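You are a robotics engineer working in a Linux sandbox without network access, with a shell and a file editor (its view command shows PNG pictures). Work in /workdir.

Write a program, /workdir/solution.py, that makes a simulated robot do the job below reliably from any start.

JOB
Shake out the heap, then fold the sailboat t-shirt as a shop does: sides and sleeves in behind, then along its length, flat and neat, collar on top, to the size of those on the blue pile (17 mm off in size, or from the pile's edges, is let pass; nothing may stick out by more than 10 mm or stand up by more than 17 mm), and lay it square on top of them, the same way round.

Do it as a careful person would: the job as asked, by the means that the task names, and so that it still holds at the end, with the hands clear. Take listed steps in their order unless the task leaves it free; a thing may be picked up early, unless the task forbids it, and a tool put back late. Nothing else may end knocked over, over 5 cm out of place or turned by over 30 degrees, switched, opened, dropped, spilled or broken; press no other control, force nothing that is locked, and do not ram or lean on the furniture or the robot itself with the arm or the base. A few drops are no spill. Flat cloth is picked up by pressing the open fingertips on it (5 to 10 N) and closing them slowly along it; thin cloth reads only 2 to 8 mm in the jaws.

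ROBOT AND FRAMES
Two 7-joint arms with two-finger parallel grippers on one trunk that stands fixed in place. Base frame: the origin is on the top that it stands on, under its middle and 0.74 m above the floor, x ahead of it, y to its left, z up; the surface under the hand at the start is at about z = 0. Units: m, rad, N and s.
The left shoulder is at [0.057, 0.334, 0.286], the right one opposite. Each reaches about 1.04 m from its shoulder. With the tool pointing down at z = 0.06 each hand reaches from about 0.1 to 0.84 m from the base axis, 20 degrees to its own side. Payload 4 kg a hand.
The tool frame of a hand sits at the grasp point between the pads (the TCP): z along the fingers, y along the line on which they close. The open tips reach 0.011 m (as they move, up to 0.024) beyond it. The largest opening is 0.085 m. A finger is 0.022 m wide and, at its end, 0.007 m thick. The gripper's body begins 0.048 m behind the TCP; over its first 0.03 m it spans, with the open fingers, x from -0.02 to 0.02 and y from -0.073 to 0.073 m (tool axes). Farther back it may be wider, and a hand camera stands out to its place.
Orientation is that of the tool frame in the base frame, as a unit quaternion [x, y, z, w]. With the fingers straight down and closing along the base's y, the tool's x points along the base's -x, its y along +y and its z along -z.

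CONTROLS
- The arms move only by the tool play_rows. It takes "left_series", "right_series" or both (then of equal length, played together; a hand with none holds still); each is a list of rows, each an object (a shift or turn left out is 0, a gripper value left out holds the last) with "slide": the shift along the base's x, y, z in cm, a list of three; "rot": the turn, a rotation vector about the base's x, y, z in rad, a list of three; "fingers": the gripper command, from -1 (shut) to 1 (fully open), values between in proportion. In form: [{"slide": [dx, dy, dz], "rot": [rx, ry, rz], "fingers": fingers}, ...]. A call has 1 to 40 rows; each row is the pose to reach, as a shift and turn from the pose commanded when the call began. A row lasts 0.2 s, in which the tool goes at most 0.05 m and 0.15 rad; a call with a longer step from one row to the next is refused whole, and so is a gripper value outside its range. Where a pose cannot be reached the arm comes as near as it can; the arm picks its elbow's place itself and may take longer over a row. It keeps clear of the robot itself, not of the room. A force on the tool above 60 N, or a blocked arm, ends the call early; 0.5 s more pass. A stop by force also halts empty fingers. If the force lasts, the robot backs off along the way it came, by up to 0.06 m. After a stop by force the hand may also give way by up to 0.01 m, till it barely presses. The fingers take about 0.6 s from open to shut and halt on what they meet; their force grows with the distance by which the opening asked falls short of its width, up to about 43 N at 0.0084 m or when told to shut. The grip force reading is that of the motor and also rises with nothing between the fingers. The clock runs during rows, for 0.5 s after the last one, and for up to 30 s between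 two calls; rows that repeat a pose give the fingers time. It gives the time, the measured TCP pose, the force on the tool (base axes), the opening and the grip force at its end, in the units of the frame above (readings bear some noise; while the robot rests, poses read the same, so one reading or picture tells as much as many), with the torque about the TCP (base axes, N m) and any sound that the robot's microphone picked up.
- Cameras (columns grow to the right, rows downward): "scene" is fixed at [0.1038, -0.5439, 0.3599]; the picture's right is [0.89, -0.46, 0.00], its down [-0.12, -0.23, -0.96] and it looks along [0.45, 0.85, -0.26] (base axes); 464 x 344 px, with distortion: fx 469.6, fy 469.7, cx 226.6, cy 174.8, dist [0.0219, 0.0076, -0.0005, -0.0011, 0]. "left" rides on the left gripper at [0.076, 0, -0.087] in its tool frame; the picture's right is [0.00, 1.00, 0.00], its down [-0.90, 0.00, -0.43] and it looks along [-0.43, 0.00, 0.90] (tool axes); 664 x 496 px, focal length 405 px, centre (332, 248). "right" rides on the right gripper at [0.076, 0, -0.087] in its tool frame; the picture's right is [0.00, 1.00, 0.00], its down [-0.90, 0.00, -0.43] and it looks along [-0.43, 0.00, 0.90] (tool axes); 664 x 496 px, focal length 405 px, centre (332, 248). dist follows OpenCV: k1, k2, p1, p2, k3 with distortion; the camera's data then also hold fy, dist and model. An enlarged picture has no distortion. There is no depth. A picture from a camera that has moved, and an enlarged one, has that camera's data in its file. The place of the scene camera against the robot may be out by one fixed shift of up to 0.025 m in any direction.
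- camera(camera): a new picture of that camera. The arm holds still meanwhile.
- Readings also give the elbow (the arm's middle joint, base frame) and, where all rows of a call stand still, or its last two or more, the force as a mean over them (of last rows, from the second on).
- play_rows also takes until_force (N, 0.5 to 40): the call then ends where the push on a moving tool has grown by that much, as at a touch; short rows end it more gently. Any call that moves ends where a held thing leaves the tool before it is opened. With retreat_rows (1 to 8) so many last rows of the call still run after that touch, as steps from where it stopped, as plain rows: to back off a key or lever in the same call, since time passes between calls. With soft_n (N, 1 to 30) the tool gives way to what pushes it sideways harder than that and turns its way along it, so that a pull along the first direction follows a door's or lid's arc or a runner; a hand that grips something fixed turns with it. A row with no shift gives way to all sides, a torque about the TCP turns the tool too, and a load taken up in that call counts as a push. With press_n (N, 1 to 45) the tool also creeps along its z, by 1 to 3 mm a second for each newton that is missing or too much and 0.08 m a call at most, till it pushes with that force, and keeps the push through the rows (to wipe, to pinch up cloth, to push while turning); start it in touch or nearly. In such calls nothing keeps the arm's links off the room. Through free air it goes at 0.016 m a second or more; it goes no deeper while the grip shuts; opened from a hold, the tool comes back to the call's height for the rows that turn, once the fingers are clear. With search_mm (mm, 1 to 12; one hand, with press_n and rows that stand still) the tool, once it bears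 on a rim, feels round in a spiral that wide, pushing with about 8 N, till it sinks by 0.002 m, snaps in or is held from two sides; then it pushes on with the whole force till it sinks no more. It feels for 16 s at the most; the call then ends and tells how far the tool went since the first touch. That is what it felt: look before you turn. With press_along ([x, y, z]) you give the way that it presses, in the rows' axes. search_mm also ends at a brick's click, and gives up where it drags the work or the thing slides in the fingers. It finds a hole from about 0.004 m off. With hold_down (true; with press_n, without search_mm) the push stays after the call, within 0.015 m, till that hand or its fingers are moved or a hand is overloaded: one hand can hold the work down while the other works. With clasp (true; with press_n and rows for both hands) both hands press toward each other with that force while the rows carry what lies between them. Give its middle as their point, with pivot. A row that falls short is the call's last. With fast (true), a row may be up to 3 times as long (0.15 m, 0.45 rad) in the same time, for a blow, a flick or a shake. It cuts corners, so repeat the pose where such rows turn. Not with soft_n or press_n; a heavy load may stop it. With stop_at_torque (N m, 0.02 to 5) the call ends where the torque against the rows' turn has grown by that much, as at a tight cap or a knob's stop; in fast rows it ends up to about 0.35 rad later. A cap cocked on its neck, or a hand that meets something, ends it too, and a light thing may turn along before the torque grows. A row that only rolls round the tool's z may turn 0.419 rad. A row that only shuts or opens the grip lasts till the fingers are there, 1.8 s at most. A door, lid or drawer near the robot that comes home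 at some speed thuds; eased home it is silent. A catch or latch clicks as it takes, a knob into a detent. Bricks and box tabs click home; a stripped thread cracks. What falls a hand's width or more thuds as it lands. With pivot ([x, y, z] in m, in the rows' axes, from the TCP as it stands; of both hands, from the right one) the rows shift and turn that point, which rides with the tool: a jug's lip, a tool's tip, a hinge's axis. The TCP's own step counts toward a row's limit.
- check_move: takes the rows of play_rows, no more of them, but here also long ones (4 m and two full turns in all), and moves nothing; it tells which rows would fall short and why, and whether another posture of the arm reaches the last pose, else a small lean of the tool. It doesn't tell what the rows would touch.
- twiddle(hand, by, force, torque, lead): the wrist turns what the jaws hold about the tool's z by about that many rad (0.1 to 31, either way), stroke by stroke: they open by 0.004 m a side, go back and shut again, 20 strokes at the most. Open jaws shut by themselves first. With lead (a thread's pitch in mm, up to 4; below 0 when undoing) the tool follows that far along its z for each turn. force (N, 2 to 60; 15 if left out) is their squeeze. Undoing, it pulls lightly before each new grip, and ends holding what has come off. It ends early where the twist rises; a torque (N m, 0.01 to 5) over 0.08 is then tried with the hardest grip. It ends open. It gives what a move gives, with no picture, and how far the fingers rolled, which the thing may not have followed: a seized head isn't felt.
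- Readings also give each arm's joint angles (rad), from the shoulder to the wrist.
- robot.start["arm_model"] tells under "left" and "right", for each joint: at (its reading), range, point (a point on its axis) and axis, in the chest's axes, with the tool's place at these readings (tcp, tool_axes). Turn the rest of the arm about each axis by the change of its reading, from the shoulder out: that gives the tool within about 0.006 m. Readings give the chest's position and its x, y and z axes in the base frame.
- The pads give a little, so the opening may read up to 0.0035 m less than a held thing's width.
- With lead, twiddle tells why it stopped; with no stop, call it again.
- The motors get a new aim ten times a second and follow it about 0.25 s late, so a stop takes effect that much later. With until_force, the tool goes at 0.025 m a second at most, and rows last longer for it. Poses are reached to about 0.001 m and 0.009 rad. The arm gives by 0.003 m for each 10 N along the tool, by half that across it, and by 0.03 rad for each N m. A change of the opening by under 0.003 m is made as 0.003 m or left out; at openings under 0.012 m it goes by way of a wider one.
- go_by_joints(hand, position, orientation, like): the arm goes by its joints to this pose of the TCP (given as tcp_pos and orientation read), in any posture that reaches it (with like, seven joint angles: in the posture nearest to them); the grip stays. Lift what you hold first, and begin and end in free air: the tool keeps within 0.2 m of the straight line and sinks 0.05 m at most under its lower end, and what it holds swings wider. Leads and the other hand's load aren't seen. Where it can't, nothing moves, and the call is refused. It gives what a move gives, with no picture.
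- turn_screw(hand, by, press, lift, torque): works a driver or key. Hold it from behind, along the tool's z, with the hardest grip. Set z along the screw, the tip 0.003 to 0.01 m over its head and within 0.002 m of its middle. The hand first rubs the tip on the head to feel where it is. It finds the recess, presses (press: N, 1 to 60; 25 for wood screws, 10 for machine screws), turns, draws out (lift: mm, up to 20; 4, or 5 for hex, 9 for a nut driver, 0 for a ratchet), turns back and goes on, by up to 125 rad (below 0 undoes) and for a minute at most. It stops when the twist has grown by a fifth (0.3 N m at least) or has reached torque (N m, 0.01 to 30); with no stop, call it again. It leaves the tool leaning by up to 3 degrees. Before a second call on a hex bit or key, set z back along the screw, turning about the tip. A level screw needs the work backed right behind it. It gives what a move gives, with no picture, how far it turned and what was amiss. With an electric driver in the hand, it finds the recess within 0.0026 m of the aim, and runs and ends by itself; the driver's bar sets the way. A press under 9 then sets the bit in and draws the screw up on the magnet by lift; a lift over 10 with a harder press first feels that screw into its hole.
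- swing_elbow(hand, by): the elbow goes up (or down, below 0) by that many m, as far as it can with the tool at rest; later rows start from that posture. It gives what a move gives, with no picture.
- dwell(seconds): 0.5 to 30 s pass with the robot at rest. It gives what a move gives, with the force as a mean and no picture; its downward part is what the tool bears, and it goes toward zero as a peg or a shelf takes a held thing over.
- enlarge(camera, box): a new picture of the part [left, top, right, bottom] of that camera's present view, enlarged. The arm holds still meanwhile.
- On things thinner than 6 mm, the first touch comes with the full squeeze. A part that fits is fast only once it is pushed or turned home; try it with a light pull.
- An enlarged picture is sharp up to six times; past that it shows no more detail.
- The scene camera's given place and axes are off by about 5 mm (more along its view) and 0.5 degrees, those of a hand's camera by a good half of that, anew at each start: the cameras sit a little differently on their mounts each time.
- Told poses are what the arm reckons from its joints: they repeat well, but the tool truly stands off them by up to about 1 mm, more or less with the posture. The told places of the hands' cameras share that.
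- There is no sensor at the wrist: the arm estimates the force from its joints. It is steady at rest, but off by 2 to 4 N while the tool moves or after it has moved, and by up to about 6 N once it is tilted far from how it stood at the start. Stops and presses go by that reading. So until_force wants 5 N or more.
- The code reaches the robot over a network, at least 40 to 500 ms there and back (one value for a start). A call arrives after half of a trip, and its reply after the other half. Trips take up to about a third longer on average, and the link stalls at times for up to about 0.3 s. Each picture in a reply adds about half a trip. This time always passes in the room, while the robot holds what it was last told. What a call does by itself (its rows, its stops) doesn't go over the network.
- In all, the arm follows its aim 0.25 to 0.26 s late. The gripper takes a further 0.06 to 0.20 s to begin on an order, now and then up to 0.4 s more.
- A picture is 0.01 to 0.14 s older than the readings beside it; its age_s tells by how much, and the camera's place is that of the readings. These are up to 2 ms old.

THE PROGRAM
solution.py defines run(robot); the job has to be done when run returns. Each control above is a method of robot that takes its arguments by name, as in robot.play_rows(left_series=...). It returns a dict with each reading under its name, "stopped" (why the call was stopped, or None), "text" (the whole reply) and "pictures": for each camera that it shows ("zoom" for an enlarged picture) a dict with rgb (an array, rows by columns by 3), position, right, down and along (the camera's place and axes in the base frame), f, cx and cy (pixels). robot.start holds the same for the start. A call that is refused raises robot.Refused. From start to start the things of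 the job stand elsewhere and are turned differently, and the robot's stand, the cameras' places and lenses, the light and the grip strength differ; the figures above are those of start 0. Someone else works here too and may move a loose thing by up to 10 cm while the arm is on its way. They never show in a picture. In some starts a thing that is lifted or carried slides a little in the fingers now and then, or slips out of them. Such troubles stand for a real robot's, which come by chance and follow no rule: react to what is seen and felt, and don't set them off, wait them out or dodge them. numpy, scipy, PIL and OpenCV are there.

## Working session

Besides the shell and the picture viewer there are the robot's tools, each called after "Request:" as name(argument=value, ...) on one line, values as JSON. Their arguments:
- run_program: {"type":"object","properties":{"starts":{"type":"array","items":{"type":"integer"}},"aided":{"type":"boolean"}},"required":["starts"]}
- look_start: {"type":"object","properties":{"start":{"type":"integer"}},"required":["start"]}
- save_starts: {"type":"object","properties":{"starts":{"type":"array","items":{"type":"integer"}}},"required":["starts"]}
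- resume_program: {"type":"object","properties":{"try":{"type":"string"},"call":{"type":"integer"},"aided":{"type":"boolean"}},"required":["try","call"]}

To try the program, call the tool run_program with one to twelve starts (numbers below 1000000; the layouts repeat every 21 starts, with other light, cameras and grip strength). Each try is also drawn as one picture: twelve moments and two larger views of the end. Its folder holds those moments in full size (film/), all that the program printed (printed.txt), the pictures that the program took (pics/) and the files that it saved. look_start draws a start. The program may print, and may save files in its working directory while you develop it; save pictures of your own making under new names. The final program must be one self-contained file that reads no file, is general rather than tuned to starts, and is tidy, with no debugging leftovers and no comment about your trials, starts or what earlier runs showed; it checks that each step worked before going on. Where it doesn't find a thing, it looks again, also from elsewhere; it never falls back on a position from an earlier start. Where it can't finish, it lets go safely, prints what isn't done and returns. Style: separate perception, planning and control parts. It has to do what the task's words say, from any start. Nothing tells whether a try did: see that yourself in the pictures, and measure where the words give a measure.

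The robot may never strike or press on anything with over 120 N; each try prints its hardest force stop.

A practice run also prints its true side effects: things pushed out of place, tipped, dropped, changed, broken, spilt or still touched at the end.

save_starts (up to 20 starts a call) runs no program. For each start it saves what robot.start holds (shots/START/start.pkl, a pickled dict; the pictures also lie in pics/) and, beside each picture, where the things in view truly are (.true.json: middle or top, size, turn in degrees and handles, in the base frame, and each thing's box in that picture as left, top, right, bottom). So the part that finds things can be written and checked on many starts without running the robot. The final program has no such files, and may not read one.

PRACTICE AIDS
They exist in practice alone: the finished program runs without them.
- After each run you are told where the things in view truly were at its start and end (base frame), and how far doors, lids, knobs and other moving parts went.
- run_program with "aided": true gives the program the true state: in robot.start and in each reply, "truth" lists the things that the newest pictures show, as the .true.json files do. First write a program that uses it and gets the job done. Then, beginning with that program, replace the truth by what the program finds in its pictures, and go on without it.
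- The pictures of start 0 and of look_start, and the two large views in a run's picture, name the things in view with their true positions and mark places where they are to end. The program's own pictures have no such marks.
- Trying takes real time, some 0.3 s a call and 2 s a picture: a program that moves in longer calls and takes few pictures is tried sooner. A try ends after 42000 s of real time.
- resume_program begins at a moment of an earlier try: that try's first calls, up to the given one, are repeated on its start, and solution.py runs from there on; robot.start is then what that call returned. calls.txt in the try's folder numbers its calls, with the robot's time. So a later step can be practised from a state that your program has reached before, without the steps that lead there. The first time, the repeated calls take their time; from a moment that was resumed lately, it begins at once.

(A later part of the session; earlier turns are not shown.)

```bash
cd /workdir; cat src/d_plan.py
```

```text
# ----------------------------------------------------------------------------
# Planning: the steps
#
# Places on the shirt are (x, y): from its middle line, and up from its hem.
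# ----------------------------------------------------------------------------

BODY_OUTLINE = np.array([[0.161, 0.0], [0.158, 0.25], [0.16, 0.37], [0.125, 0.398], [0.052, 0.437]])
SLEEVE_OUTLINE = np.array([[0.2, 0.25], [0.232, 0.32], [0.19, 0.365]])
ON_TABLE, LAID = 0.004, 0.012
LEVEL = np.zeros(2)
INSET = 0.024
SKEWS = sorted(itertools.product((0.0, 0.7, -0.7, 1.5), repeat=2), key=lambda skews: np.abs(skews).sum())
HEM_LINE, CHEST_LINE = -0.012, -0.007  # fold lines against the pile's side, so that the chest covers the rest
SLEEVE_BELOW_COLLAR = 0.127
# Grips for want of room: skew towards the collar, shift inwards, shift towards the collar, and drawback.
HEM_GRIPS = [(0.0, 0.0, 0.0, 0.0), (-0.6, 0.0, 0.0, 1.8), (0.6, 0.0, 0.0, 5.0), (-0.6, 0.0, 0.025, 6.0), (0.0, 0.0, 0.045, 14.0)]
SLEEVE_GRIPS = [(0.0, 0.0, 0.0, 0.0), (0.6, 0.0, 0.0, 1.8), (-0.6, 0.0, 0.018, 4.0), (0.6, 0.02, 0.0, 12.0),
                (-0.6, 0.02, 0.018, 14.0), (0.6, 0.04, 0.0, 25.0), (-0.6, 0.04, 0.018, 27.0)]
FALLS_SHORT = 0.062  # what the bend and the pinch take off a flap that is folded over
SHOULDER_INSET = 0.031
PACKET_X, PACKET_INSET = 0.066, 0.026
# Grips at the fold: skew, limit to the sideways lean, share of the usual lean, and drawback.
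PACKET_GRIPS = [(0.2, 0.15, 1, 0), (0.37, 0.15, 1, 2), (0.55, 0.15, 1, 6), (0.2, 0.4, 1, 7), (0.2, 0.15, 0.4, 9), (0.45, 0.4, 1, 12)]
PACKET_LEAN, PILE_LEAN, PACKET_END_LEAN = 0.3, 0.08, 0.4  # on the pile, the outer finger has to pass over its edge
PACKET_HANG, PACKET_RELEASE = 0.14, 0.018  # the hands' height over the table on the way, and over the pile at the end
PACKET_BEYOND = 0.009  # what the pinch takes off the packet's length until it is let go


class Grip:
    """A pinch across the cloth's edge: where the fingers meet, and the direction that leads off the cloth."""

    def __init__(self, place, outward, lean=0.0, ground=0.0):
        self.place, self.outward = place, outward
        self.pose = pose(place, ground + ON_TABLE, bearing(outward) + np.pi / 2, lean * outward)


class Step:
    """What the hands do from first touch to lifting off again; Space.fit decides which hand takes which path.

    A step with a shake has it at that knot of its paths, and its fingers close from both sides.
    Otherwise the inner finger stays where it is and the outer one comes to it, so the hand sweeps inwards.
    The pinch may lean sideways by side_lean, and has to catch cloth of at least that thickness.
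    """

    def __init__(self, grips, paths, opening, pace, shake=None, drawback=0.0, side_lean=0.6, thickness=0.0007):
        self.grips, self.opening, self.pace, self.shake, self.drawback = grips, opening, pace, shake, drawback
        self.side_lean, self.thickness = side_lean, thickness
        self.sweep = 0.05 if shake else 0.5
        self.paths = [np.vstack([path, raised(path[-1], 0.05)]) for path in paths]
        for grip, path in zip(grips, self.paths):
            path[0, :2] += self.sweep * opening * grip.outward

    def pinch(self, grip, start):
        """The pose in which a hand that starts as given has shut, and its shift for each metre that the jaws are open."""
        lean = abs(start[4:] @ grip.outward)
        return np.r_[grip.place, start[2:]], np.r_[self.sweep * np.cos(lean) * grip.outward, np.sin(lean) / 2, 0, 0, 0]


def ranked(space, steps, wanted=1, limit=np.inf):
    """The best ways, below a limit, to do one of the steps: cost, step, move and each hand's grip."""
    found, known = [], {}
    for step in sorted(steps, key=lambda step: step.drawback):
        bound = found[wanted - 1][0] if len(found) >= wanted else limit
        if step.drawback > bound - 1:
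            break
        fits = space.but(side_lean=step.side_lean).fit(step.paths, wanted, bound - step.drawback, known)
        found += [(cost + step.drawback, step, move, {hand: step.grips[k] for hand, k in order.items()})
                  for cost, move, order in fits]
        found.sort(key=lambda option: option[0])
    return found[:wanted]


def least_cost(space, steps, limit):
    return min([limit] + [option[0] for option in ranked(space, steps, 1, limit)])


def ways_to_do(space, steps):
    """The ways to try in turn: the best ones, then those that keep more room."""
    for margin in (space.margin, space.margin + EXTRA_MARGIN):
        options = ranked(space.but(margin=margin), steps, 4)
        yield from (option[1:] for option in options if option[0] < options[0][0] + 20 and not space.meets_wall(option[2]))


def on_shirt(body, x, y):
    return body.at(x, y - body.length / 2)


def carry_over(grips, stations, half, final_turns=(0.0, 0.0), lift=0.08):
    """Two paths that lift two grips and take them side by side through stations (middle, z, lean) of one direction.

    The first grip ends on the left of that direction; the fingers end closing along it, but for
    final_turns. The first station is knot 8.
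    """
    first_middle, first_z, first_lean = stations[0]
    direction = unit(stations[-1][0] - first_middle)
    middle, span = (grips[0].place + grips[1].place) / 2, grips[0].place - grips[1].place
    turn = wrap(bearing(left_of(direction)) - bearing(span))
    paths = []
    for side, grip, final_turn in zip((1, -1), grips, final_turns):
        heading = grip.pose[3]
        change = turn + wrap(2 * (bearing(direction) + np.pi / 2 + final_turn - heading - turn)) / 2
        knots = [grip.pose, pose(grip.place, lift, heading, grip.pose[4:] / 2)]
        for share in np.arange(1, 7) / 7:
            apart = np.linalg.norm(span) / 2 * (1 - share) + half * share
            place = middle + share * (first_middle - middle) + side * apart * along(bearing(span) + share * turn)
            lean = share * first_lean + max(0.0, 0.5 - share) * grip.pose[4:]
            knots.append(pose(place, lift + (first_z - lift) * share ** 0.5, heading + share * change, lean))
        knots += [pose(place + side * half * left_of(direction), z, heading + change, lean) for place, z, lean in stations]
        paths.append(np.array(knots))
    return paths


def lay_down(grips, half, end, direction, drop, opening, skews=(0.0, 0.0)):
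    """Hangs the shirt from two grips, shakes it, and lays it down on a slope that ends at end."""
    run = drop + 0.02
    stations = [(end - 0.62 * run * direction, drop + 0.03, LEVEL)]
    stations += [(end - share * run * direction, LAID + share * (drop - LAID), LEVEL) for share in np.linspace(1, 0, 5)]
    return Step(grips, carry_over(grips, stations, half, skews), opening, 0.045, shake=8, drawback=3 * np.abs(skews).sum())


def hem_lay(corners, print_way, site, skews=(0.0, 0.0)):
    """Takes the shirt by the corners of its hem, so that the print faces print_way, and lays it face down on a site."""
    corners = sorted(corners, key=lambda corner: -corner @ left_of(print_way))
    across = unit(corners[0] - corners[1])
    grips = [Grip(corner, rotated(left_of(across), skew)) for corner, skew in zip(corners, skews)]
    return lay_down(grips, 0.153, on_shirt(site, 0.0, 0.026), -site.up, 0.44, 0.04, skews)


def fold_over(grip, end, end_z, direction):
    """A path that goes up and down at about 45 degrees, so that the flap does not pull at the rest."""
    share = np.linspace(0, 1, 7)
    start_z, span = grip.pose[2], end - grip.place
    z = start_z + share * (end_z - start_z) + 0.88 * np.linalg.norm(span) * np.minimum(share, 1 - share)
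    leans = np.outer(np.clip(1.25 * share, 0, 1), 0.4 * direction - grip.pose[4:]) + grip.pose[4:]
    skew = wrap(bearing(grip.outward) - bearing(-direction))
    return np.column_stack([grip.place + np.outer(share, span), z, grip.pose[3] - 2 * skew * share, leans])


def side_holds(cloth, body, side, deeper):
    """Where to take a side of the shirt: at the corner of the hem, and at the sleeve."""
    out, inset = side * body.right, INSET + deeper
    hem = cloth.inside_edge(on_shirt(body, side * 0.13, 0.06), -body.up, 0.013)
    reach = min(side * body.local(cloth.inside_edge(hem - 0.03 * out, out, 0.0))[0], body.width / 2)
    sleeve = cloth.inside_edge(on_shirt(body, 0.0, body.length - SLEEVE_BELOW_COLLAR), out, inset)
    return body.at(side * (reach - inset), body.local(hem)[1]), sleeve


def side_folds(holds, body, side, pile, sleeve_z=0.018):
    """Ways to fold one side in over the back."""
    def variants(hold, choices, line, end_z):
        for skew, inwards, upwards, drawback in choices:
            grip = Grip(hold - inwards * side * body.right + upwards * body.up, rotated(side * body.right, side * skew))
            x, y = body.local(grip.place)
            end = body.at(side * (pile.width + 2 * line) - x, y)
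            yield grip, fold_over(grip, end, end_z, -side * body.right), drawback

    for pair in itertools.product(variants(holds[0], HEM_GRIPS, HEM_LINE, LAID),
                                  variants(holds[1], SLEEVE_GRIPS, CHEST_LINE, sleeve_z)):
        grips, paths, drawbacks = zip(*pair)
        yield Step(grips, paths, 0.036, 0.025, drawback=sum(drawbacks))


def tucks(cloth, body, side, half):
    """Ways to bring in the part of a folded side that lies farthest beyond half the width."""
    tip = corner_of(cloth, side * body.right, 0.0)
    excess = side * body.local(tip)[0] - half
    for skew in (0.0, 0.6, -0.6):
        grip = Grip(spot_near(cloth.mask, tip, 0.02), rotated(side * body.right, skew))
        end = grip.place - max(2 * (excess - 0.02), excess) * side * body.right
        yield Step([grip], [fold_over(grip, end, 0.018, -side * body.right)], 0.036, 0.02, drawback=3 * abs(skew))


def shoulders(cloth, strip):
    """The corners at the collar end when both sides are folded in, and how far that end has been pushed together."""
    corners = [corner_of(cloth, 1.7 * side * strip.right + strip.up, 0.0) for side in (1, -1)]
    return corners, strip.length / 2 - strip.local(cloth.outline)[:, 1].max()


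def length_folds(corners, slack, strip, pile, deeper=0.0):
    """Ways to fold the collar end over the hem, so that it is as long as the pile."""
    line = strip.length / 2 - pile.length - (FALLS_SHORT + slack) / 2
    for drawback, skew in ((0.0, 0.6), (2.0, 0.3), (5.0, 0.9), (6.0, 0.0)):
        holds = [corner - (SHOULDER_INSET + deeper) * rotated(strip.up, -side * max(skew, 0.55))
                 for corner, side in zip(corners, (1, -1))]
        grips = [Grip(place, rotated(strip.up, -side * skew), 0.1) for place, side in zip(holds, (1, -1))]
        x, y = strip.local(np.array(holds)).T
        ends = strip.at(x - x.mean() / 2, 2 * line - y)
        paths = [fold_over(grip, end, 0.014, -strip.up) for grip, end in zip(grips, ends)]
        yield Step(grips, paths, SHOULDER_INSET + 0.02, 0.03, drawback=drawback)


def fold_holds(cloth, packet, deeper):
    """Where to take the folded shirt: at the fold."""
    return [cloth.inside_edge(packet.at(side * PACKET_X, 0.0), -packet.up, PACKET_INSET + deeper) for side in (1, -1)]


def stackings(holds, packet, pile, ground=0.0):
    """Ways to lift the packet by its fold and draw it onto the pile, on an arc over the pile's collar end."""
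    brink = pile.at(0.0, pile.length / 2)
    x, y = packet.local(np.array(holds)).T
    ends = pile.at(x, (y + y.mean()) / 2 - PACKET_BEYOND)
    far = (brink - ends.mean(0)) @ pile.up
    share = np.linspace(0, 1, 6)
    angles = (1 - share) * np.pi / 2 + share * PACKET_RELEASE / far
    radii = (1 - share) * (PACKET_HANG - pile.height) + share * far
    for (skew, side_lean, lean, drawback), (run_up, haste) in itertools.product(PACKET_GRIPS, ((0.12, 0), (0.05, 2))):
        grips = [Grip(place, rotated(-packet.up, side * skew), PILE_LEAN if ground else lean * PACKET_LEAN, ground)
                 for place, side in zip(holds, (1, -1))]
        tilt = -lean * PACKET_END_LEAN * pile.up
        stations = [(brink + run_up * pile.up, PACKET_HANG, tilt / 2)]
        stations += [(brink - radius * np.cos(angle) * pile.up, pile.height + radius * np.sin(angle), tilt * (1 + part) / 2)
                     for angle, radius, part in zip(angles, radii, share)]
        paths = carry_over(grips, stations, PACKET_X, (skew, -skew), (PACKET_HANG + ground) / 2)
        for path, end in zip(paths, ends):
            path[2:, :2] += np.outer(np.minimum(np.arange(1, len(path) - 1) / 7, 1), end - path[-1, :2])
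        yield Step(grips, paths, PACKET_INSET + 0.028, 0.03, drawback=drawback + haste, side_lean=side_lean, thickness=0.002)


# ----------------------------------------------------------------------------
# Planning: where on the table to work
# ----------------------------------------------------------------------------

def dense(polygon, spacing=0.04):
    return np.concatenate([np.linspace(a, b, int(np.linalg.norm(b - a) / spacing) + 2)[:-1]
                           for a, b in zip(polygon, np.roll(polygon, -1, 0))])


def mirrored(half):
    return np.vstack([half, (half * [-1, 1])[::-1]])


# Outlines round the flat shirt's middle, each with the clearance it wants and the cost of each metre lacking.
FLAT_SHIRT = [(dense(mirrored(BODY_OUTLINE)) - [0.0, SHIRT_LENGTH / 2], 0.025, 600),
              (mirrored(SLEEVE_OUTLINE) - [0.0, SHIRT_LENGTH / 2], 0.015, 300)]
ROOMY = 32.0  # a site that costs no more is good enough
STACKED = 0.036  # what the folded shirt adds to the pile's height


def clearance(space, xy):
    """How far points on the table are from its edges, the walls, the pile and the robot."""
    posts = (np.linalg.norm(xy[..., None, :] - POSTS[:, :2], axis=-1) - POSTS[:, 2]).min(-1)
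    return np.min([space.pile.distance(xy) - 0.011, space.table.inside(xy), space.from_walls(xy) - 0.01,
                   posts - 0.02, xy[..., 0] - 0.08], axis=0)


def clear_places(space, shapes, angle, most):
    """A few places, well apart, for the origin of shapes (points, clearance wanted, weight), each with its cost."""
    grid = np.mgrid[0.1:0.85:0.01, -0.6:0.6:0.01].reshape(2, -1).T
    grid = grid[clearance(space, grid) > 0.08]
    frame, cost = Box(LEVEL, angle, 0, 0), np.linalg.norm(grid - [0.45, 0.0], axis=1)
    for points, wanted, weight in shapes:
        cost += weight * np.clip(wanted - clearance(space, grid[:, None] + frame.at(*points.T)).min(1), 0, None)
    places = []
    for k in np.argsort(cost):
        if len(places) == most or cost[k] > cost.min() + 6:
            break
        if all(np.linalg.norm(grid[k] - place) > 0.03 for _, place in places):
            places.append((cost[k], grid[k]))
    return places


def site_tasks(body, pile):
    """The steps to choose from for laying the shirt on a site, for each fold there, and for taking it to the pile."""
    lay = hem_lay([on_shirt(body, side * 0.153, 0.008) for side in (1, -1)], -body.up, body)
    lay.paths = [path[lay.shake:] for path in lay.paths]
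    packet = Box(on_shirt(body, 0.0, 0.085), body.angle + np.pi, pile.width, pile.length)
    return [[lay], length_folds([on_shirt(body, side * 0.085, 0.417) for side in (1, -1)], 0.0, body, pile),
            *(side_folds([on_shirt(body, side * x, y) for x, y in ((0.137, 0.013), (0.19, 0.315))], body, side, pile)
              for side in (1, -1)),
            stackings([packet.at(side * PACKET_X, PACKET_INSET - pile.length / 2) for side in (1, -1)], packet, pile)]


def effort(space, tasks, limit):
    """How awkward the tasks are for the arms; the count stops at limit."""
    total = 0.0
    for steps in tasks:
        if total < limit:
            total += least_cost(space.but(margin=SITE_MARGIN), steps, limit - total)
    return total


def choose_site(space, least=np.inf, degrees=10, places=4):
    """The cost and the Box of the best place to fold the shirt; no Box if none costs less than least."""
    sites = [(cost, Box(place, angle, SHIRT_WIDTH, SHIRT_LENGTH)) for angle in np.radians(np.arange(0, 360, degrees))
             for cost, place in clear_places(space, FLAT_SHIRT, angle, places)]
    best = None
    for cost, site in sorted(sites, key=lambda item: item[0]):
        if cost + 8 > least:
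            break
        cost += effort(space, site_tasks(site, space.pile), least - cost)
        if cost < least - 0.01:
            least, best = cost, site
    return least, best


def pushes(space, shift):
    """Ways to push the pile along one of its axes with one open hand, the best first: cost and move."""
    way = unit(shift)
    touch = space.pile.centre - (np.max((space.pile.corners() - space.pile.centre) @ way) + 0.008) * way
    high, low = space.pile.height + 0.045, -0.005
    places = [(touch - 0.03 * way, high), (touch - 0.03 * way, low), (touch + shift / 2, low), (touch + shift, low),
              (touch + shift - 0.02 * way, low), (touch + shift - 0.02 * way, high)]
    options = []
    for hand, lean in itertools.product(HANDS, (0.3, 0.15, 0.0, 0.5)):
        paths = np.array([[pose(place, z, bearing(way) + halves * np.pi, -lean * way) for place, z in places]
                          for halves in range(-2, 3)])
        room = np.minimum(space.room(hand, paths[:, :2].reshape(-1, 6))[0].reshape(-1, 2).min(1),
                          space.but(pile=None).room(hand, paths[:, 2:].reshape(-1, 6))[0].reshape(-1, 4).min(1))
        path, room = paths[room.argmax()], room.max()
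        if room > -0.02:
            room = min(room, space.aside(hand, path)[1] - ARM_ROOM)
        options.append((shortage(room) + 200 * max(0.0, 0.025 - room) + 8 * abs(lean - 0.3), {hand: path}))
    return sorted(options, key=lambda option: option[0])


def detours(space, heap):
    """Routes of one or two pushes that take the pile aside, past the heap, and later bring it back: cost and shifts."""
    home, steps = space.pile, np.arange(-6, 7) * 0.05
    legs = {}

    def leg_cost(start, shift):
        pile, moved, way = home.shifted(start), home.shifted(start + shift), unit(shift)
        overhang = max(0.0, -space.table.inside(moved.corners()).min())
        if (overhang > 0.05 or space.from_walls(moved.corners()).min() < 0.03 or moved.distance(heap).min() < 0.01
                or (moved.distance(POSTS[:, :2]) - POSTS[:, 2]).min() < 0.025):
            return np.inf
        on_heap = pile.shifted(-0.05 * way).distance(heap).min() < 0
        moved.height += STACKED
        return (2 + 10 * np.linalg.norm(shift) + 100 * overhang + 4 * on_heap
                + pushes(space.but(pile=pile), shift)[0][0] + pushes(space.but(pile=moved), -shift)[0][0])

    for first, second in ((home.right, home.up), (home.up, home.right)):
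        for a in steps[steps != 0]:
            cost = leg_cost(LEVEL, a * first)
            for b in steps if cost < 25 else ():
                route = [a * first, b * second] if b else [a * first]
                key = tuple(np.round(sum(route), 3))
                total = cost + (leg_cost(*route) if b else 0.0)
                if total < legs.get(key, (30,))[0]:
                    legs[key] = total, route
    return list(legs.values())


def choose_workplace(space, heap):
    """The pushes that make room by taking the pile aside (none if there is room enough), and the site for folding."""
    least, site = choose_site(space)
    route = []
    if least < ROOMY:
        return route, site
    for cost, shifts in sorted(detours(space, heap), key=lambda detour: detour[0]):
        total, box = choose_site(space.but(pile=space.pile.shifted(sum(shifts))), least - cost, 20, 3)
        if box:
            least, site, route = cost + total, box, shifts
    return route, choose_site(space.but(pile=space.pile.shifted(sum(route))))[1] if route else site


def heap_grips(space, mask):
    """Grips on the two far ends of a heap, where the sleeves tend to lie; first the slimmer end."""
    cloth = points_of(mask)
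    ends = sorted(far_ends(mask), key=lambda end: np.sum(np.linalg.norm(cloth - end, axis=1) < 0.05))
    across, lifts = left_of(unit(ends[1] - ends[0])), []
    for skews in SKEWS:
        grips = [Grip(spot_near(mask, end, 0.018), rotated(across, skew)) for end, skew in zip(ends, skews)]
        paths = [np.array([grip.pose, raised(grip.pose, 0.08)]) for grip in grips]
        lifts.append(Step(grips, paths, 0.0, 0.0, drawback=2 * np.abs(skews).sum()))
    return ranked(space, lifts)[0][1].grips


def shake_outs(space, grips, site):
    """Ways to shake the heap out and lay it down, so that its hem can then be taken to the site."""
    shapes = [(dense(mirrored(np.array([[0.18, -0.27], [0.17, -0.08], [0.22, -0.04], [0.22, 0.02]]))), 0.025, 500)]
    now = bearing(grips[0].place - grips[1].place) - np.pi / 2
    for turn in np.radians(np.arange(-150, 151, 15)):
        way = along(now + turn)
        for cost, end in clear_places(space, shapes, now + turn, 3):
            step = lay_down(grips, 0.195, end, way, 0.30, 0.055)
            following = hem_lay([end - 0.235 * way + side * 0.15 * left_of(way) for side in (1, -1)], -way, site)
            step.drawback = cost + 0.3 * abs(turn) + least_cost(space, [following], 60)
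            yield step


def shaken_area(step):
    """The outline within which the shirt lies after it has been shaken out."""
    left, right = (path[-1, :2] for path in step.paths)
    way = -left_of(unit(left - right))
    return Box((left + right) / 2 - 0.12 * way, bearing(way), 0.46, 0.36).corners()


def pats(places, height):
    """Paths that bring the fingertips down on one or two places."""
    heading = bearing(places[-1] - places[0])
    return [np.array([pose(place, height + rise, heading) for rise in (0.04, 0.0)]) for place in places]
```

```bash
cd /workdir; cat src/b_perception.py
```

```text
# ----------------------------------------------------------------------------
# Perception
#
# Pictures are redrawn as maps seen from straight above, and colours are read
# as log ratios against the table's wood, which takes out light and colour cast.
# ----------------------------------------------------------------------------

CELL = 0.002
MAP_ORIGIN = np.array([-0.06, -0.76])
MAP_SIZE = (540, 760)
BLUE_GREY, BLUE_CLOTH, BLUE_DEEP = 0.27, 0.68, 0.97
RELIEF_BIAS, ROUNDED_EDGE, SHADED_RIM = 0.003, 0.011, 0.006
SHIRT_WIDTH, SHIRT_LENGTH = 0.32, 0.44


def to_cell(xy):
    return (np.asarray(xy)[..., :2] - MAP_ORIGIN) / CELL


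def to_world(cell):
    return np.asarray(cell) * CELL + MAP_ORIGIN


def disc(radius):
    n = 2 * int(round(radius / CELL)) + 1
    return cv2.getStructuringElement(cv2.MORPH_ELLIPSE, (n, n))


def opened(mask, radius):
    return cv2.morphologyEx(mask.astype(np.uint8), cv2.MORPH_OPEN, disc(radius)) > 0


def closed(mask, radius):
    return cv2.morphologyEx(mask.astype(np.uint8), cv2.MORPH_CLOSE, disc(radius)) > 0


def grown(mask, radius):
    return cv2.dilate(mask.astype(np.uint8), disc(radius)) > 0


def largest_part(mask):
    count, labels, sizes, _ = cv2.connectedComponentsWithStats(mask.astype(np.uint8), connectivity=4)
    if count < 2:
        return np.zeros(mask.shape, bool)
    return labels == 1 + np.argmax(sizes[1:, cv2.CC_STAT_AREA])


def polygon_mask(points):
    mask = np.zeros(MAP_SIZE[::-1], np.uint8)
    cv2.fillPoly(mask, [np.round(to_cell(points) * 16).astype(np.int32)], 1, shift=4)
    return mask > 0


def area_of(mask):
    return mask.sum() * CELL ** 2


def points_of(mask):
    return to_world(np.argwhere(mask)[:, ::-1])


def outline_of(mask):
    """The outer border of a mask, counterclockwise."""
    contours, _ = cv2.findContours(mask.astype(np.uint8), cv2.RETR_EXTERNAL, cv2.CHAIN_APPROX_NONE)
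    contour = max(contours, key=cv2.contourArea)
    return to_world(contour[::1 if cv2.contourArea(contour, True) > 0 else -1, 0])


def read_map(values, xy):
    """A map's values at points, interpolated."""
    cell = to_cell(xy)
    return ndimage.map_coordinates(values.astype(np.float32, copy=False), [cell[..., 1], cell[..., 0]], order=1)


def clear_of_fingers(x, y):
    """Whether a hand camera's ray (right and down, per unit depth) passes the open fingers."""
    return (y < 0.16) | ((np.abs(x) < 0.28) & (y < 0.55))


class View:
    """A hand camera's picture: blueness, greenness and brightness against the table."""

    def __init__(self, picture):
        self.f, self.centre = picture["f"], np.array([picture["cx"], picture["cy"]])
        self.place = np.array(picture["position"], float)
        self.axes = np.array([picture["right"], picture["down"], picture["along"]], float)
        self.lens = np.array([[self.f, 0, self.centre[0]], [0, picture.get("fy", self.f), self.centre[1]], [0, 0, 1]])
        rgb = np.asarray(picture["rgb"], np.float32)
        if picture.get("dist") is not None:
            rgb = cv2.undistort(rgb, self.lens, np.array(picture["dist"], float))
        red, green, blue = cv2.split(np.log(cv2.GaussianBlur(rgb, (0, 0), 0.8) + 1))
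        rows, columns = np.indices(red.shape)
        free = clear_of_fingers((columns - self.centre[0]) / self.f, (rows - self.centre[1]) / self.f)
        self.layers = np.dstack([blue - red, green - 0.6 * red - 0.4 * blue, green, free]).astype(np.float32)
        weave = (red + green + blue - cv2.GaussianBlur(red + green + blue, (0, 0), 5)) / 3
        self.weave = free * weave / np.sqrt(cv2.GaussianBlur(weave ** 2, (0, 0), 5) + 2e-5)

    def wood_colour(self):
        """The colour of the table between the arms, or None if too little of it shows."""
        blue, green, bright, seen = self.from_above()
        near = seen & polygon_mask(np.array([[0.07, -0.25], [0.33, -0.25], [0.33, 0.25], [0.07, 0.25]]))
        if area_of(near) < 0.02:
            return None
        near &= blue < np.percentile(blue[near], 10) + 0.15
        return np.array([np.median(layer[near]) for layer in (blue, green, bright)], np.float32)

    def balance(self, wood):
        self.layers[:, :, :3] -= wood
        return self

    def redrawn(self, layers, origin, cell, size, height):
        plane = np.column_stack([[cell, 0, 0], [0, cell, 0], np.r_[origin, height] - self.place])
        return cv2.warpPerspective(layers, self.lens @ self.axes @ plane, size, flags=cv2.INTER_LINEAR | cv2.WARP_INVERSE_MAP)

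    def from_above(self, height=0.0):
        """Maps of blueness, greenness, brightness and what is in view, for a level plane."""
        step = self.f * CELL / (self.place[2] - height)
        layers = cv2.GaussianBlur(self.layers, (0, 0), 0.35 * step) if step > 1.8 else self.layers
        blue, green, bright, seen = cv2.split(self.redrawn(layers, MAP_ORIGIN, CELL, MAP_SIZE, height))
        return blue, green, bright, seen > 0.99

    def cast(self, xy, height, onto=0.0):
        """Where points at a height appear in the map of another plane."""
        return self.place[:2] + (xy - self.place[:2]) * (self.place[2] - onto) / (self.place[2] - height)


class Table:
    """The table top: its edges, and which of them have a wall behind."""

    def __init__(self, views):
        votes = {kind: np.zeros(MAP_SIZE[::-1], np.int16) for kind in ("wood", "cloth", "grey", "other")}
        for view in views:
            blue, green, _, seen = view.from_above()
            wood = (blue < BLUE_GREY) & (cv2.GaussianBlur(green, (0, 0), 2) > -0.028)
            grey = (blue >= BLUE_GREY) & (blue < BLUE_CLOTH)
            cloth = blue >= BLUE_CLOTH
            for kind, mask in (("wood", wood), ("cloth", cloth), ("grey", grey), ("other", ~(wood | grey | cloth))):
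                votes[kind] += mask & seen
        wood = opened(votes["wood"] > votes["other"], 0.012)
        top = largest_part(wood | grown(opened(votes["cloth"] > 0, 0.012), 0.01)) & wood
        if area_of(top) < 0.1:
            raise Failure("the table was not found")
        hull = cv2.convexHull(to_cell(outline_of(closed(top, 0.03) | top)).astype(np.float32))
        hull = cv2.convexHull(np.vstack([hull[:, 0], to_cell(points_of(top)[::50])]).astype(np.float32))
        self.corners = to_world(cv2.approxPolyDP(hull, 0.006 / CELL, True)[:, 0].astype(float))
        self.mask = polygon_mask(self.corners)
        edges, walls = [], []
        for a, b in zip(self.corners, np.roll(self.corners, -1, 0)):
            outward = -left_of(unit(b - a))
            edges.append(np.r_[outward, outward @ a])
            beyond = np.linspace(a, b, 40) + 0.04 * outward
            grey, other = (read_map(votes[kind], beyond).sum() for kind in ("grey", "other"))
            if np.linalg.norm(b - a) > 0.3 and outward[0] > -0.5 and grey > 2 * other + 15:
                walls.append(edges[-1])
        self.edges, self.walls = np.array(edges), np.array(walls).reshape(-1, 3)

    def inside(self, xy):
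        """Distance of points from the nearest edge, negative off the table."""
        return np.min(self.edges[:, 2] - xy[..., :2] @ self.edges[:, :2].T, axis=-1)


class Box:
    """A rectangle in the plane with a collar end: x runs across it and y towards the collar."""

    def __init__(self, centre, angle, width, length, height=0.0):
        self.centre, self.angle = np.asarray(centre, float), angle
        self.width, self.length, self.height = width, length, height
        self.up = along(angle)
        self.right = -left_of(self.up)

    def at(self, x, y):
        return self.centre + np.multiply.outer(x, self.right) + np.multiply.outer(y, self.up)

    def local(self, xy):
        d = np.asarray(xy)[..., :2] - self.centre
        return np.stack([d @ self.right, d @ self.up], -1)

    def shifted(self, shift):
        return Box(self.centre + shift, self.angle, self.width, self.length, self.height)

    def corners(self, margin=0.0):
        x, y = self.width / 2 + margin, self.length / 2 + margin
        return self.at(np.array([x, -x, -x, x]), np.array([y, y, -y, -y]))

    def distance(self, xy):
        """Distance of points from the rectangle, negative within it."""
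        d = np.abs(self.local(xy)) - [self.width / 2, self.length / 2]
        return np.linalg.norm(np.maximum(d, 0), axis=-1) + np.minimum(d.max(-1), 0)


def fit_box(mask, near_angle):
    """The rectangle round a folded shirt, with its axis midway between the two long sides."""
    border, angle = outline_of(mask), near_angle
    for _ in range(3):
        box = Box(border.mean(0), angle, 0, 0)
        x, y = box.local(border).T
        middle = np.abs(y - (y.max() + y.min()) / 2) < 0.33 * np.ptp(y)
        slopes = [np.polyfit(y[middle & side], x[middle & side], 1)[0] for side in (x < 0, x > 0)]
        angle -= np.arctan(np.mean(slopes))
    box = Box(box.centre, angle, 0, 0)
    local = box.local(border)
    low, high = local.min(0) - CELL / 2, local.max(0) + CELL / 2
    return Box(box.at(*(low + high) / 2), angle, *(high - low))


def relief(views, places):
    """The surface's height at places, from where the weave matches in two views; NaN where it does not."""
    origin, cell, heights = places.min(0) - 0.01, 0.001, np.arange(0.0, 0.11, 0.001)
    columns, rows = np.round((places - origin) / cell).astype(int).T
    size = (int(columns.max()) + 10, int(rows.max()) + 10)
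    matches = []
    for height in heights:
        a, b = (view.redrawn(view.weave, origin, cell, size, height) for view in views)
        ab, aa, bb = (cv2.GaussianBlur(product, (0, 0), 4)[rows, columns] for product in (a * b, a * a, b * b))
        matches.append(ab / np.sqrt(aa * bb + 1e-3))
    best, found = np.max(matches, axis=0), heights[np.argmax(matches, axis=0)]
    rival = np.where(np.abs(heights[:, None] - found) > 0.008, matches, 0.0).max(0)
    return np.where((best > 0.6) & (best > rival + 0.12), found, np.nan)


def pile_top(view, height):
    """The pale shirt on top of the pile, and whether all of it is in view."""
    blue, _, bright, seen = view.from_above(height)
    pale = seen & (blue > BLUE_CLOTH) & (blue < BLUE_DEEP)
    core = largest_part(opened(pale, 0.012))
    if area_of(core) < 0.008:
        return core, False
    edge = seen & (blue > 0.45) & (blue < BLUE_DEEP) & (bright > np.median(bright[core]) - 0.4)
    top = ndimage.binary_fill_holes(largest_part(opened(edge & grown(core, 0.012), 0.004)))
    return top, bool(seen[grown(top, 0.006)].all())


def fit_pile(views):
    """The pile as a Box, from two views of it from above; None if they do not show it whole."""
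    top, whole = pile_top(views[0], 0.03)
    if not whole or area_of(top) < 0.02:
        return None
    heights = relief(views, points_of(~grown(~top, 0.025))[::7])
    if np.isfinite(heights).mean() < 0.2:
        return None
    height = float(np.nanmedian(heights)) + RELIEF_BIAS
    top, _ = pile_top(views[0], height - ROUNDED_EDGE)
    _, sides, degrees = cv2.minAreaRect(to_cell(outline_of(top)).astype(np.float32))
    box = fit_box(top, np.radians(degrees + (90 if sides[0] < sides[1] else 0)))
    y = box.local(points_of(top))[:, 1]
    collar_ahead = np.sum(y > box.length / 2 - 0.02) < np.sum(y < 0.02 - box.length / 2)
    return Box(box.centre, wrap(box.angle + (0 if collar_ahead else np.pi)),
               box.width + SHADED_RIM, box.length + SHADED_RIM, height)


class Cloth:
    """The shirt as one view shows it: its silhouette on a level plane, and its print."""

    def __init__(self, view, table, pile, height=0.004):
        self.height = height
        self.blue, green, self.bright, seen = view.from_above(height)
        behind_pile = np.zeros_like(seen)
        if height < pile.height:
            rim = pile.corners(0.019)
            shadow = np.vstack([view.cast(rim, z, height) for z in (0.0, pile.height)])
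            behind_pile = polygon_mask(cv2.convexHull(shadow.astype(np.float32))[:, 0])
        self.seen = seen.copy()
        seen &= grown(table.mask, 0.05)
        deep = seen & (self.blue > BLUE_DEEP)
        core = opened(deep & ~behind_pile, 0.008) | opened(deep, 0.024)
        level = np.median(self.bright[core]) if core.any() else 0.0
        over_pile = opened(deep & (self.bright > level - 0.45), 0.006)
        plain = seen & (self.blue > 0.6) & ~behind_pile | over_pile & behind_pile if height < pile.height else deep
        vivid = seen & ((green < -0.15) | ((self.blue < -0.4) & (green > 0.08)))
        body = opened(plain | vivid & grown(core, 0.04), 0.002) & (grown(core, 0.04) | behind_pile)
        body = largest_part(opened(closed(body, 0.006), 0.003))
        self.mask = ndimage.binary_fill_holes(body)
        self.print = opened(self.mask & vivid, 0.002)
        self.area = area_of(self.mask)
        self.found = self.area > 0.008
        self.face_up = area_of(self.print) > 0.0004
        self.whole = False
        if self.found:
            self.whole = bool(self.seen[grown(self.mask, 0.006)].all())
            self.outline = outline_of(self.mask)
            self.centre = points_of(self.mask).mean(0)

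    def edge(self, start, direction, farthest=0.4):
        """How far the cloth reaches from a point on it in a direction."""
        steps = np.arange(0, farthest, 0.001)
        off = np.flatnonzero(read_map(self.mask, start + steps[:, None] * direction) < 0.5)
        return steps[off[0]] if len(off) else farthest

    def inside_edge(self, start, direction, inset):
        """The point that lies inset from the cloth's edge, on the way from start in a direction."""
        return start + (self.edge(start, direction) - inset) * direction

    def reaches(self, frame, side, heights):
        """How far the cloth reaches from a frame's middle line to one side, at heights along it."""
        return np.array([self.edge(frame.at(0.0, y), side * frame.right) for y in heights])

    def changes(self, view, place):
        """Round a place: the share of the cloth that a close view no longer shows, and of the bare top now covered."""
        blue, _, _, seen = view.from_above(self.height)
        near = seen & polygon_mask(place + 0.04 * along(np.arange(12) * np.pi / 6).T)
        cloth, bare = near & ~grown(~self.mask, 0.006), near & ~grown(self.mask, 0.006)
        return (blue[cloth] < 0.6).sum() / (cloth.sum() + 10), (blue[bare] > BLUE_DEEP).sum() / (bare.sum() + 10)


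def footprint(cloths):
    """What lies on the table in all views, without the parts that only stand in the way of one."""
    mask = np.ones(MAP_SIZE[::-1], bool)
    for cloth in cloths:
        mask &= cloth.mask | ~cloth.seen
    return largest_part(opened(mask & np.any([cloth.mask for cloth in cloths], axis=0), 0.004))


def far_ends(mask):
    """The two points of a shape that lie farthest apart."""
    border = outline_of(mask)
    distances = np.linalg.norm(border[:, None] - border, axis=-1)
    return border[list(np.unravel_index(np.argmax(distances), distances.shape))]


def spot_near(mask, point, inset):
    """The middle of the cloth around a point of its border, moved to lie inset from that point."""
    cloth = points_of(mask)
    middle = cloth[np.linalg.norm(cloth - point, axis=1) < 0.05].mean(0)
    return point + inset * unit(middle - point)


def corner_of(cloth, direction, inset):
    """The point of the cloth that lies farthest in a direction, moved inwards by inset."""
    reach = cloth.outline @ unit(direction)
    return cloth.outline[reach > reach.max() - 0.002].mean(0) - inset * unit(direction)


def find_hem(cloth):
    """A straight edge as wide as the shirt, with square corners: those corners and the way from it into the cloth."""
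    found = []
    for angle in np.radians(np.arange(0, 360, 10)):
        up = along(angle)
        right, left = (corner_of(cloth, side * left_of(up) - up, 0.0) for side in (-1, 1))
        width = np.linalg.norm(right - left)
        frame = Box((right + left) / 2, bearing(left_of(right - left)), 0, 0)
        if abs(wrap(frame.angle - angle)) > 0.15 or not SHIRT_WIDTH - 0.06 < width < SHIRT_WIDTH + 0.03:
            continue
        hem = [cloth.edge(frame.at(x, 0.05), -frame.up) - 0.05 for x in np.linspace(-0.11, 0.11, 9)]
        sides = np.array([cloth.reaches(frame, side, (0.04, 0.07, 0.1)) for side in (1, -1)]) - width / 2
        found.append((np.abs(hem).mean() + 0.5 * np.abs(sides).mean(), frame))
    misfit, frame = min(found, key=lambda item: item[0], default=(1.0, None))
    if misfit > 0.031:
        return None
    return [corner_of(cloth, side * frame.right - frame.up, 0.008) for side in (1, -1)], frame.up


def fit_body(cloth, near_angle, straight=0.19):
    """A shirt that lies flat, as a Box from hem to collar; its sides are straight up to that far from the hem."""
    angle = near_angle
    for _ in range(4):
        frame = Box(cloth.centre, angle, 0, 0)
        x, y = frame.local(cloth.outline).T
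        hem = np.median(y[(np.abs(x) < 0.07) & (y < 0)])
        heights = hem + np.linspace(0.03, straight, 17)
        right, left = (cloth.reaches(frame, side, heights) for side in (1, -1))
        angle -= np.arctan(stats.theilslopes((right - left) / 2, heights)[0])
    middle = np.median(right - left) / 2
    top = y[np.abs(x - middle) < 0.08].max()
    return Box(frame.at(middle, (hem + top) / 2), frame.angle, np.median(right + left), top - hem + CELL)


def lies_flat(cloth, body):
    """Whether the silhouette is that of the whole body, with the collar in the middle."""
    tops = [cloth.edge(body.at(x, 0.0), body.up) - body.length / 2 for x in (-0.11, 0.11)]
    chest = [cloth.reaches(body, side, (0.0, 0.06, 0.12)).min() for side in (1, -1)]
    return (abs(body.width - SHIRT_WIDTH) < 0.02 and abs(body.length - SHIRT_LENGTH) < 0.022
            and min(tops) > -0.06 and abs(tops[0] - tops[1]) < 0.022 and min(chest) > 0.14)


class Stack:
    """The shirt on the pile, from two views: how far its edges lie beyond the pile's, and how high its parts stand."""

    def __init__(self, views, table, pile):
        self.cloth = Cloth(views[0], table, pile, pile.height + 0.017)
        if not self.cloth.found:
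            raise Failure("the shirt was not seen on the pile")
        x, y = pile.local(self.cloth.outline).T
        self.overhang = np.array([x.max(), -x.min(), y.max(), -y.min()]) - np.repeat([pile.width, pile.length], 2) / 2
        self.places = points_of(~grown(~self.cloth.mask, 0.008))[::3]
        heights = relief(views, self.places)
        self.places, heights = self.places[np.isfinite(heights)], heights[np.isfinite(heights)]
        near = spatial.cKDTree(self.places).query(self.places, 12)[1]
        self.top = np.median(heights)
        self.rise = np.median(heights[near], axis=1) - self.top

    def bumps(self, least):
        """The highest place that rises by more than least, and the next one a hand's width from it."""
        high = self.places[np.argsort(-self.rise)[:np.sum(self.rise > least)]]
        return [*high[:1], *high[np.linalg.norm(high - high[:1], axis=1) > 0.11][:1]]

    def lies_off(self, limit):
        """Whether an edge is off by more than a limit, and would be better with the shirt laid anew."""
        return np.abs(self.overhang).max() > limit and np.abs(np.diff(self.overhang.reshape(2, 2))).max() > 0.014

    def faults(self):
        """What is amiss, in words."""
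        size = self.overhang.reshape(2, 2).sum(1)
        checks = {"the print is not on top": not self.cloth.face_up,
                  "it is not the size of the pile": np.abs(size).max() > 0.017,
                  "it is not square on the pile": np.abs(self.overhang).max() > 0.017,
                  "a part of it stands up": self.rise.max() > 0.017}
        return [fault for fault, found in checks.items() if found]
```

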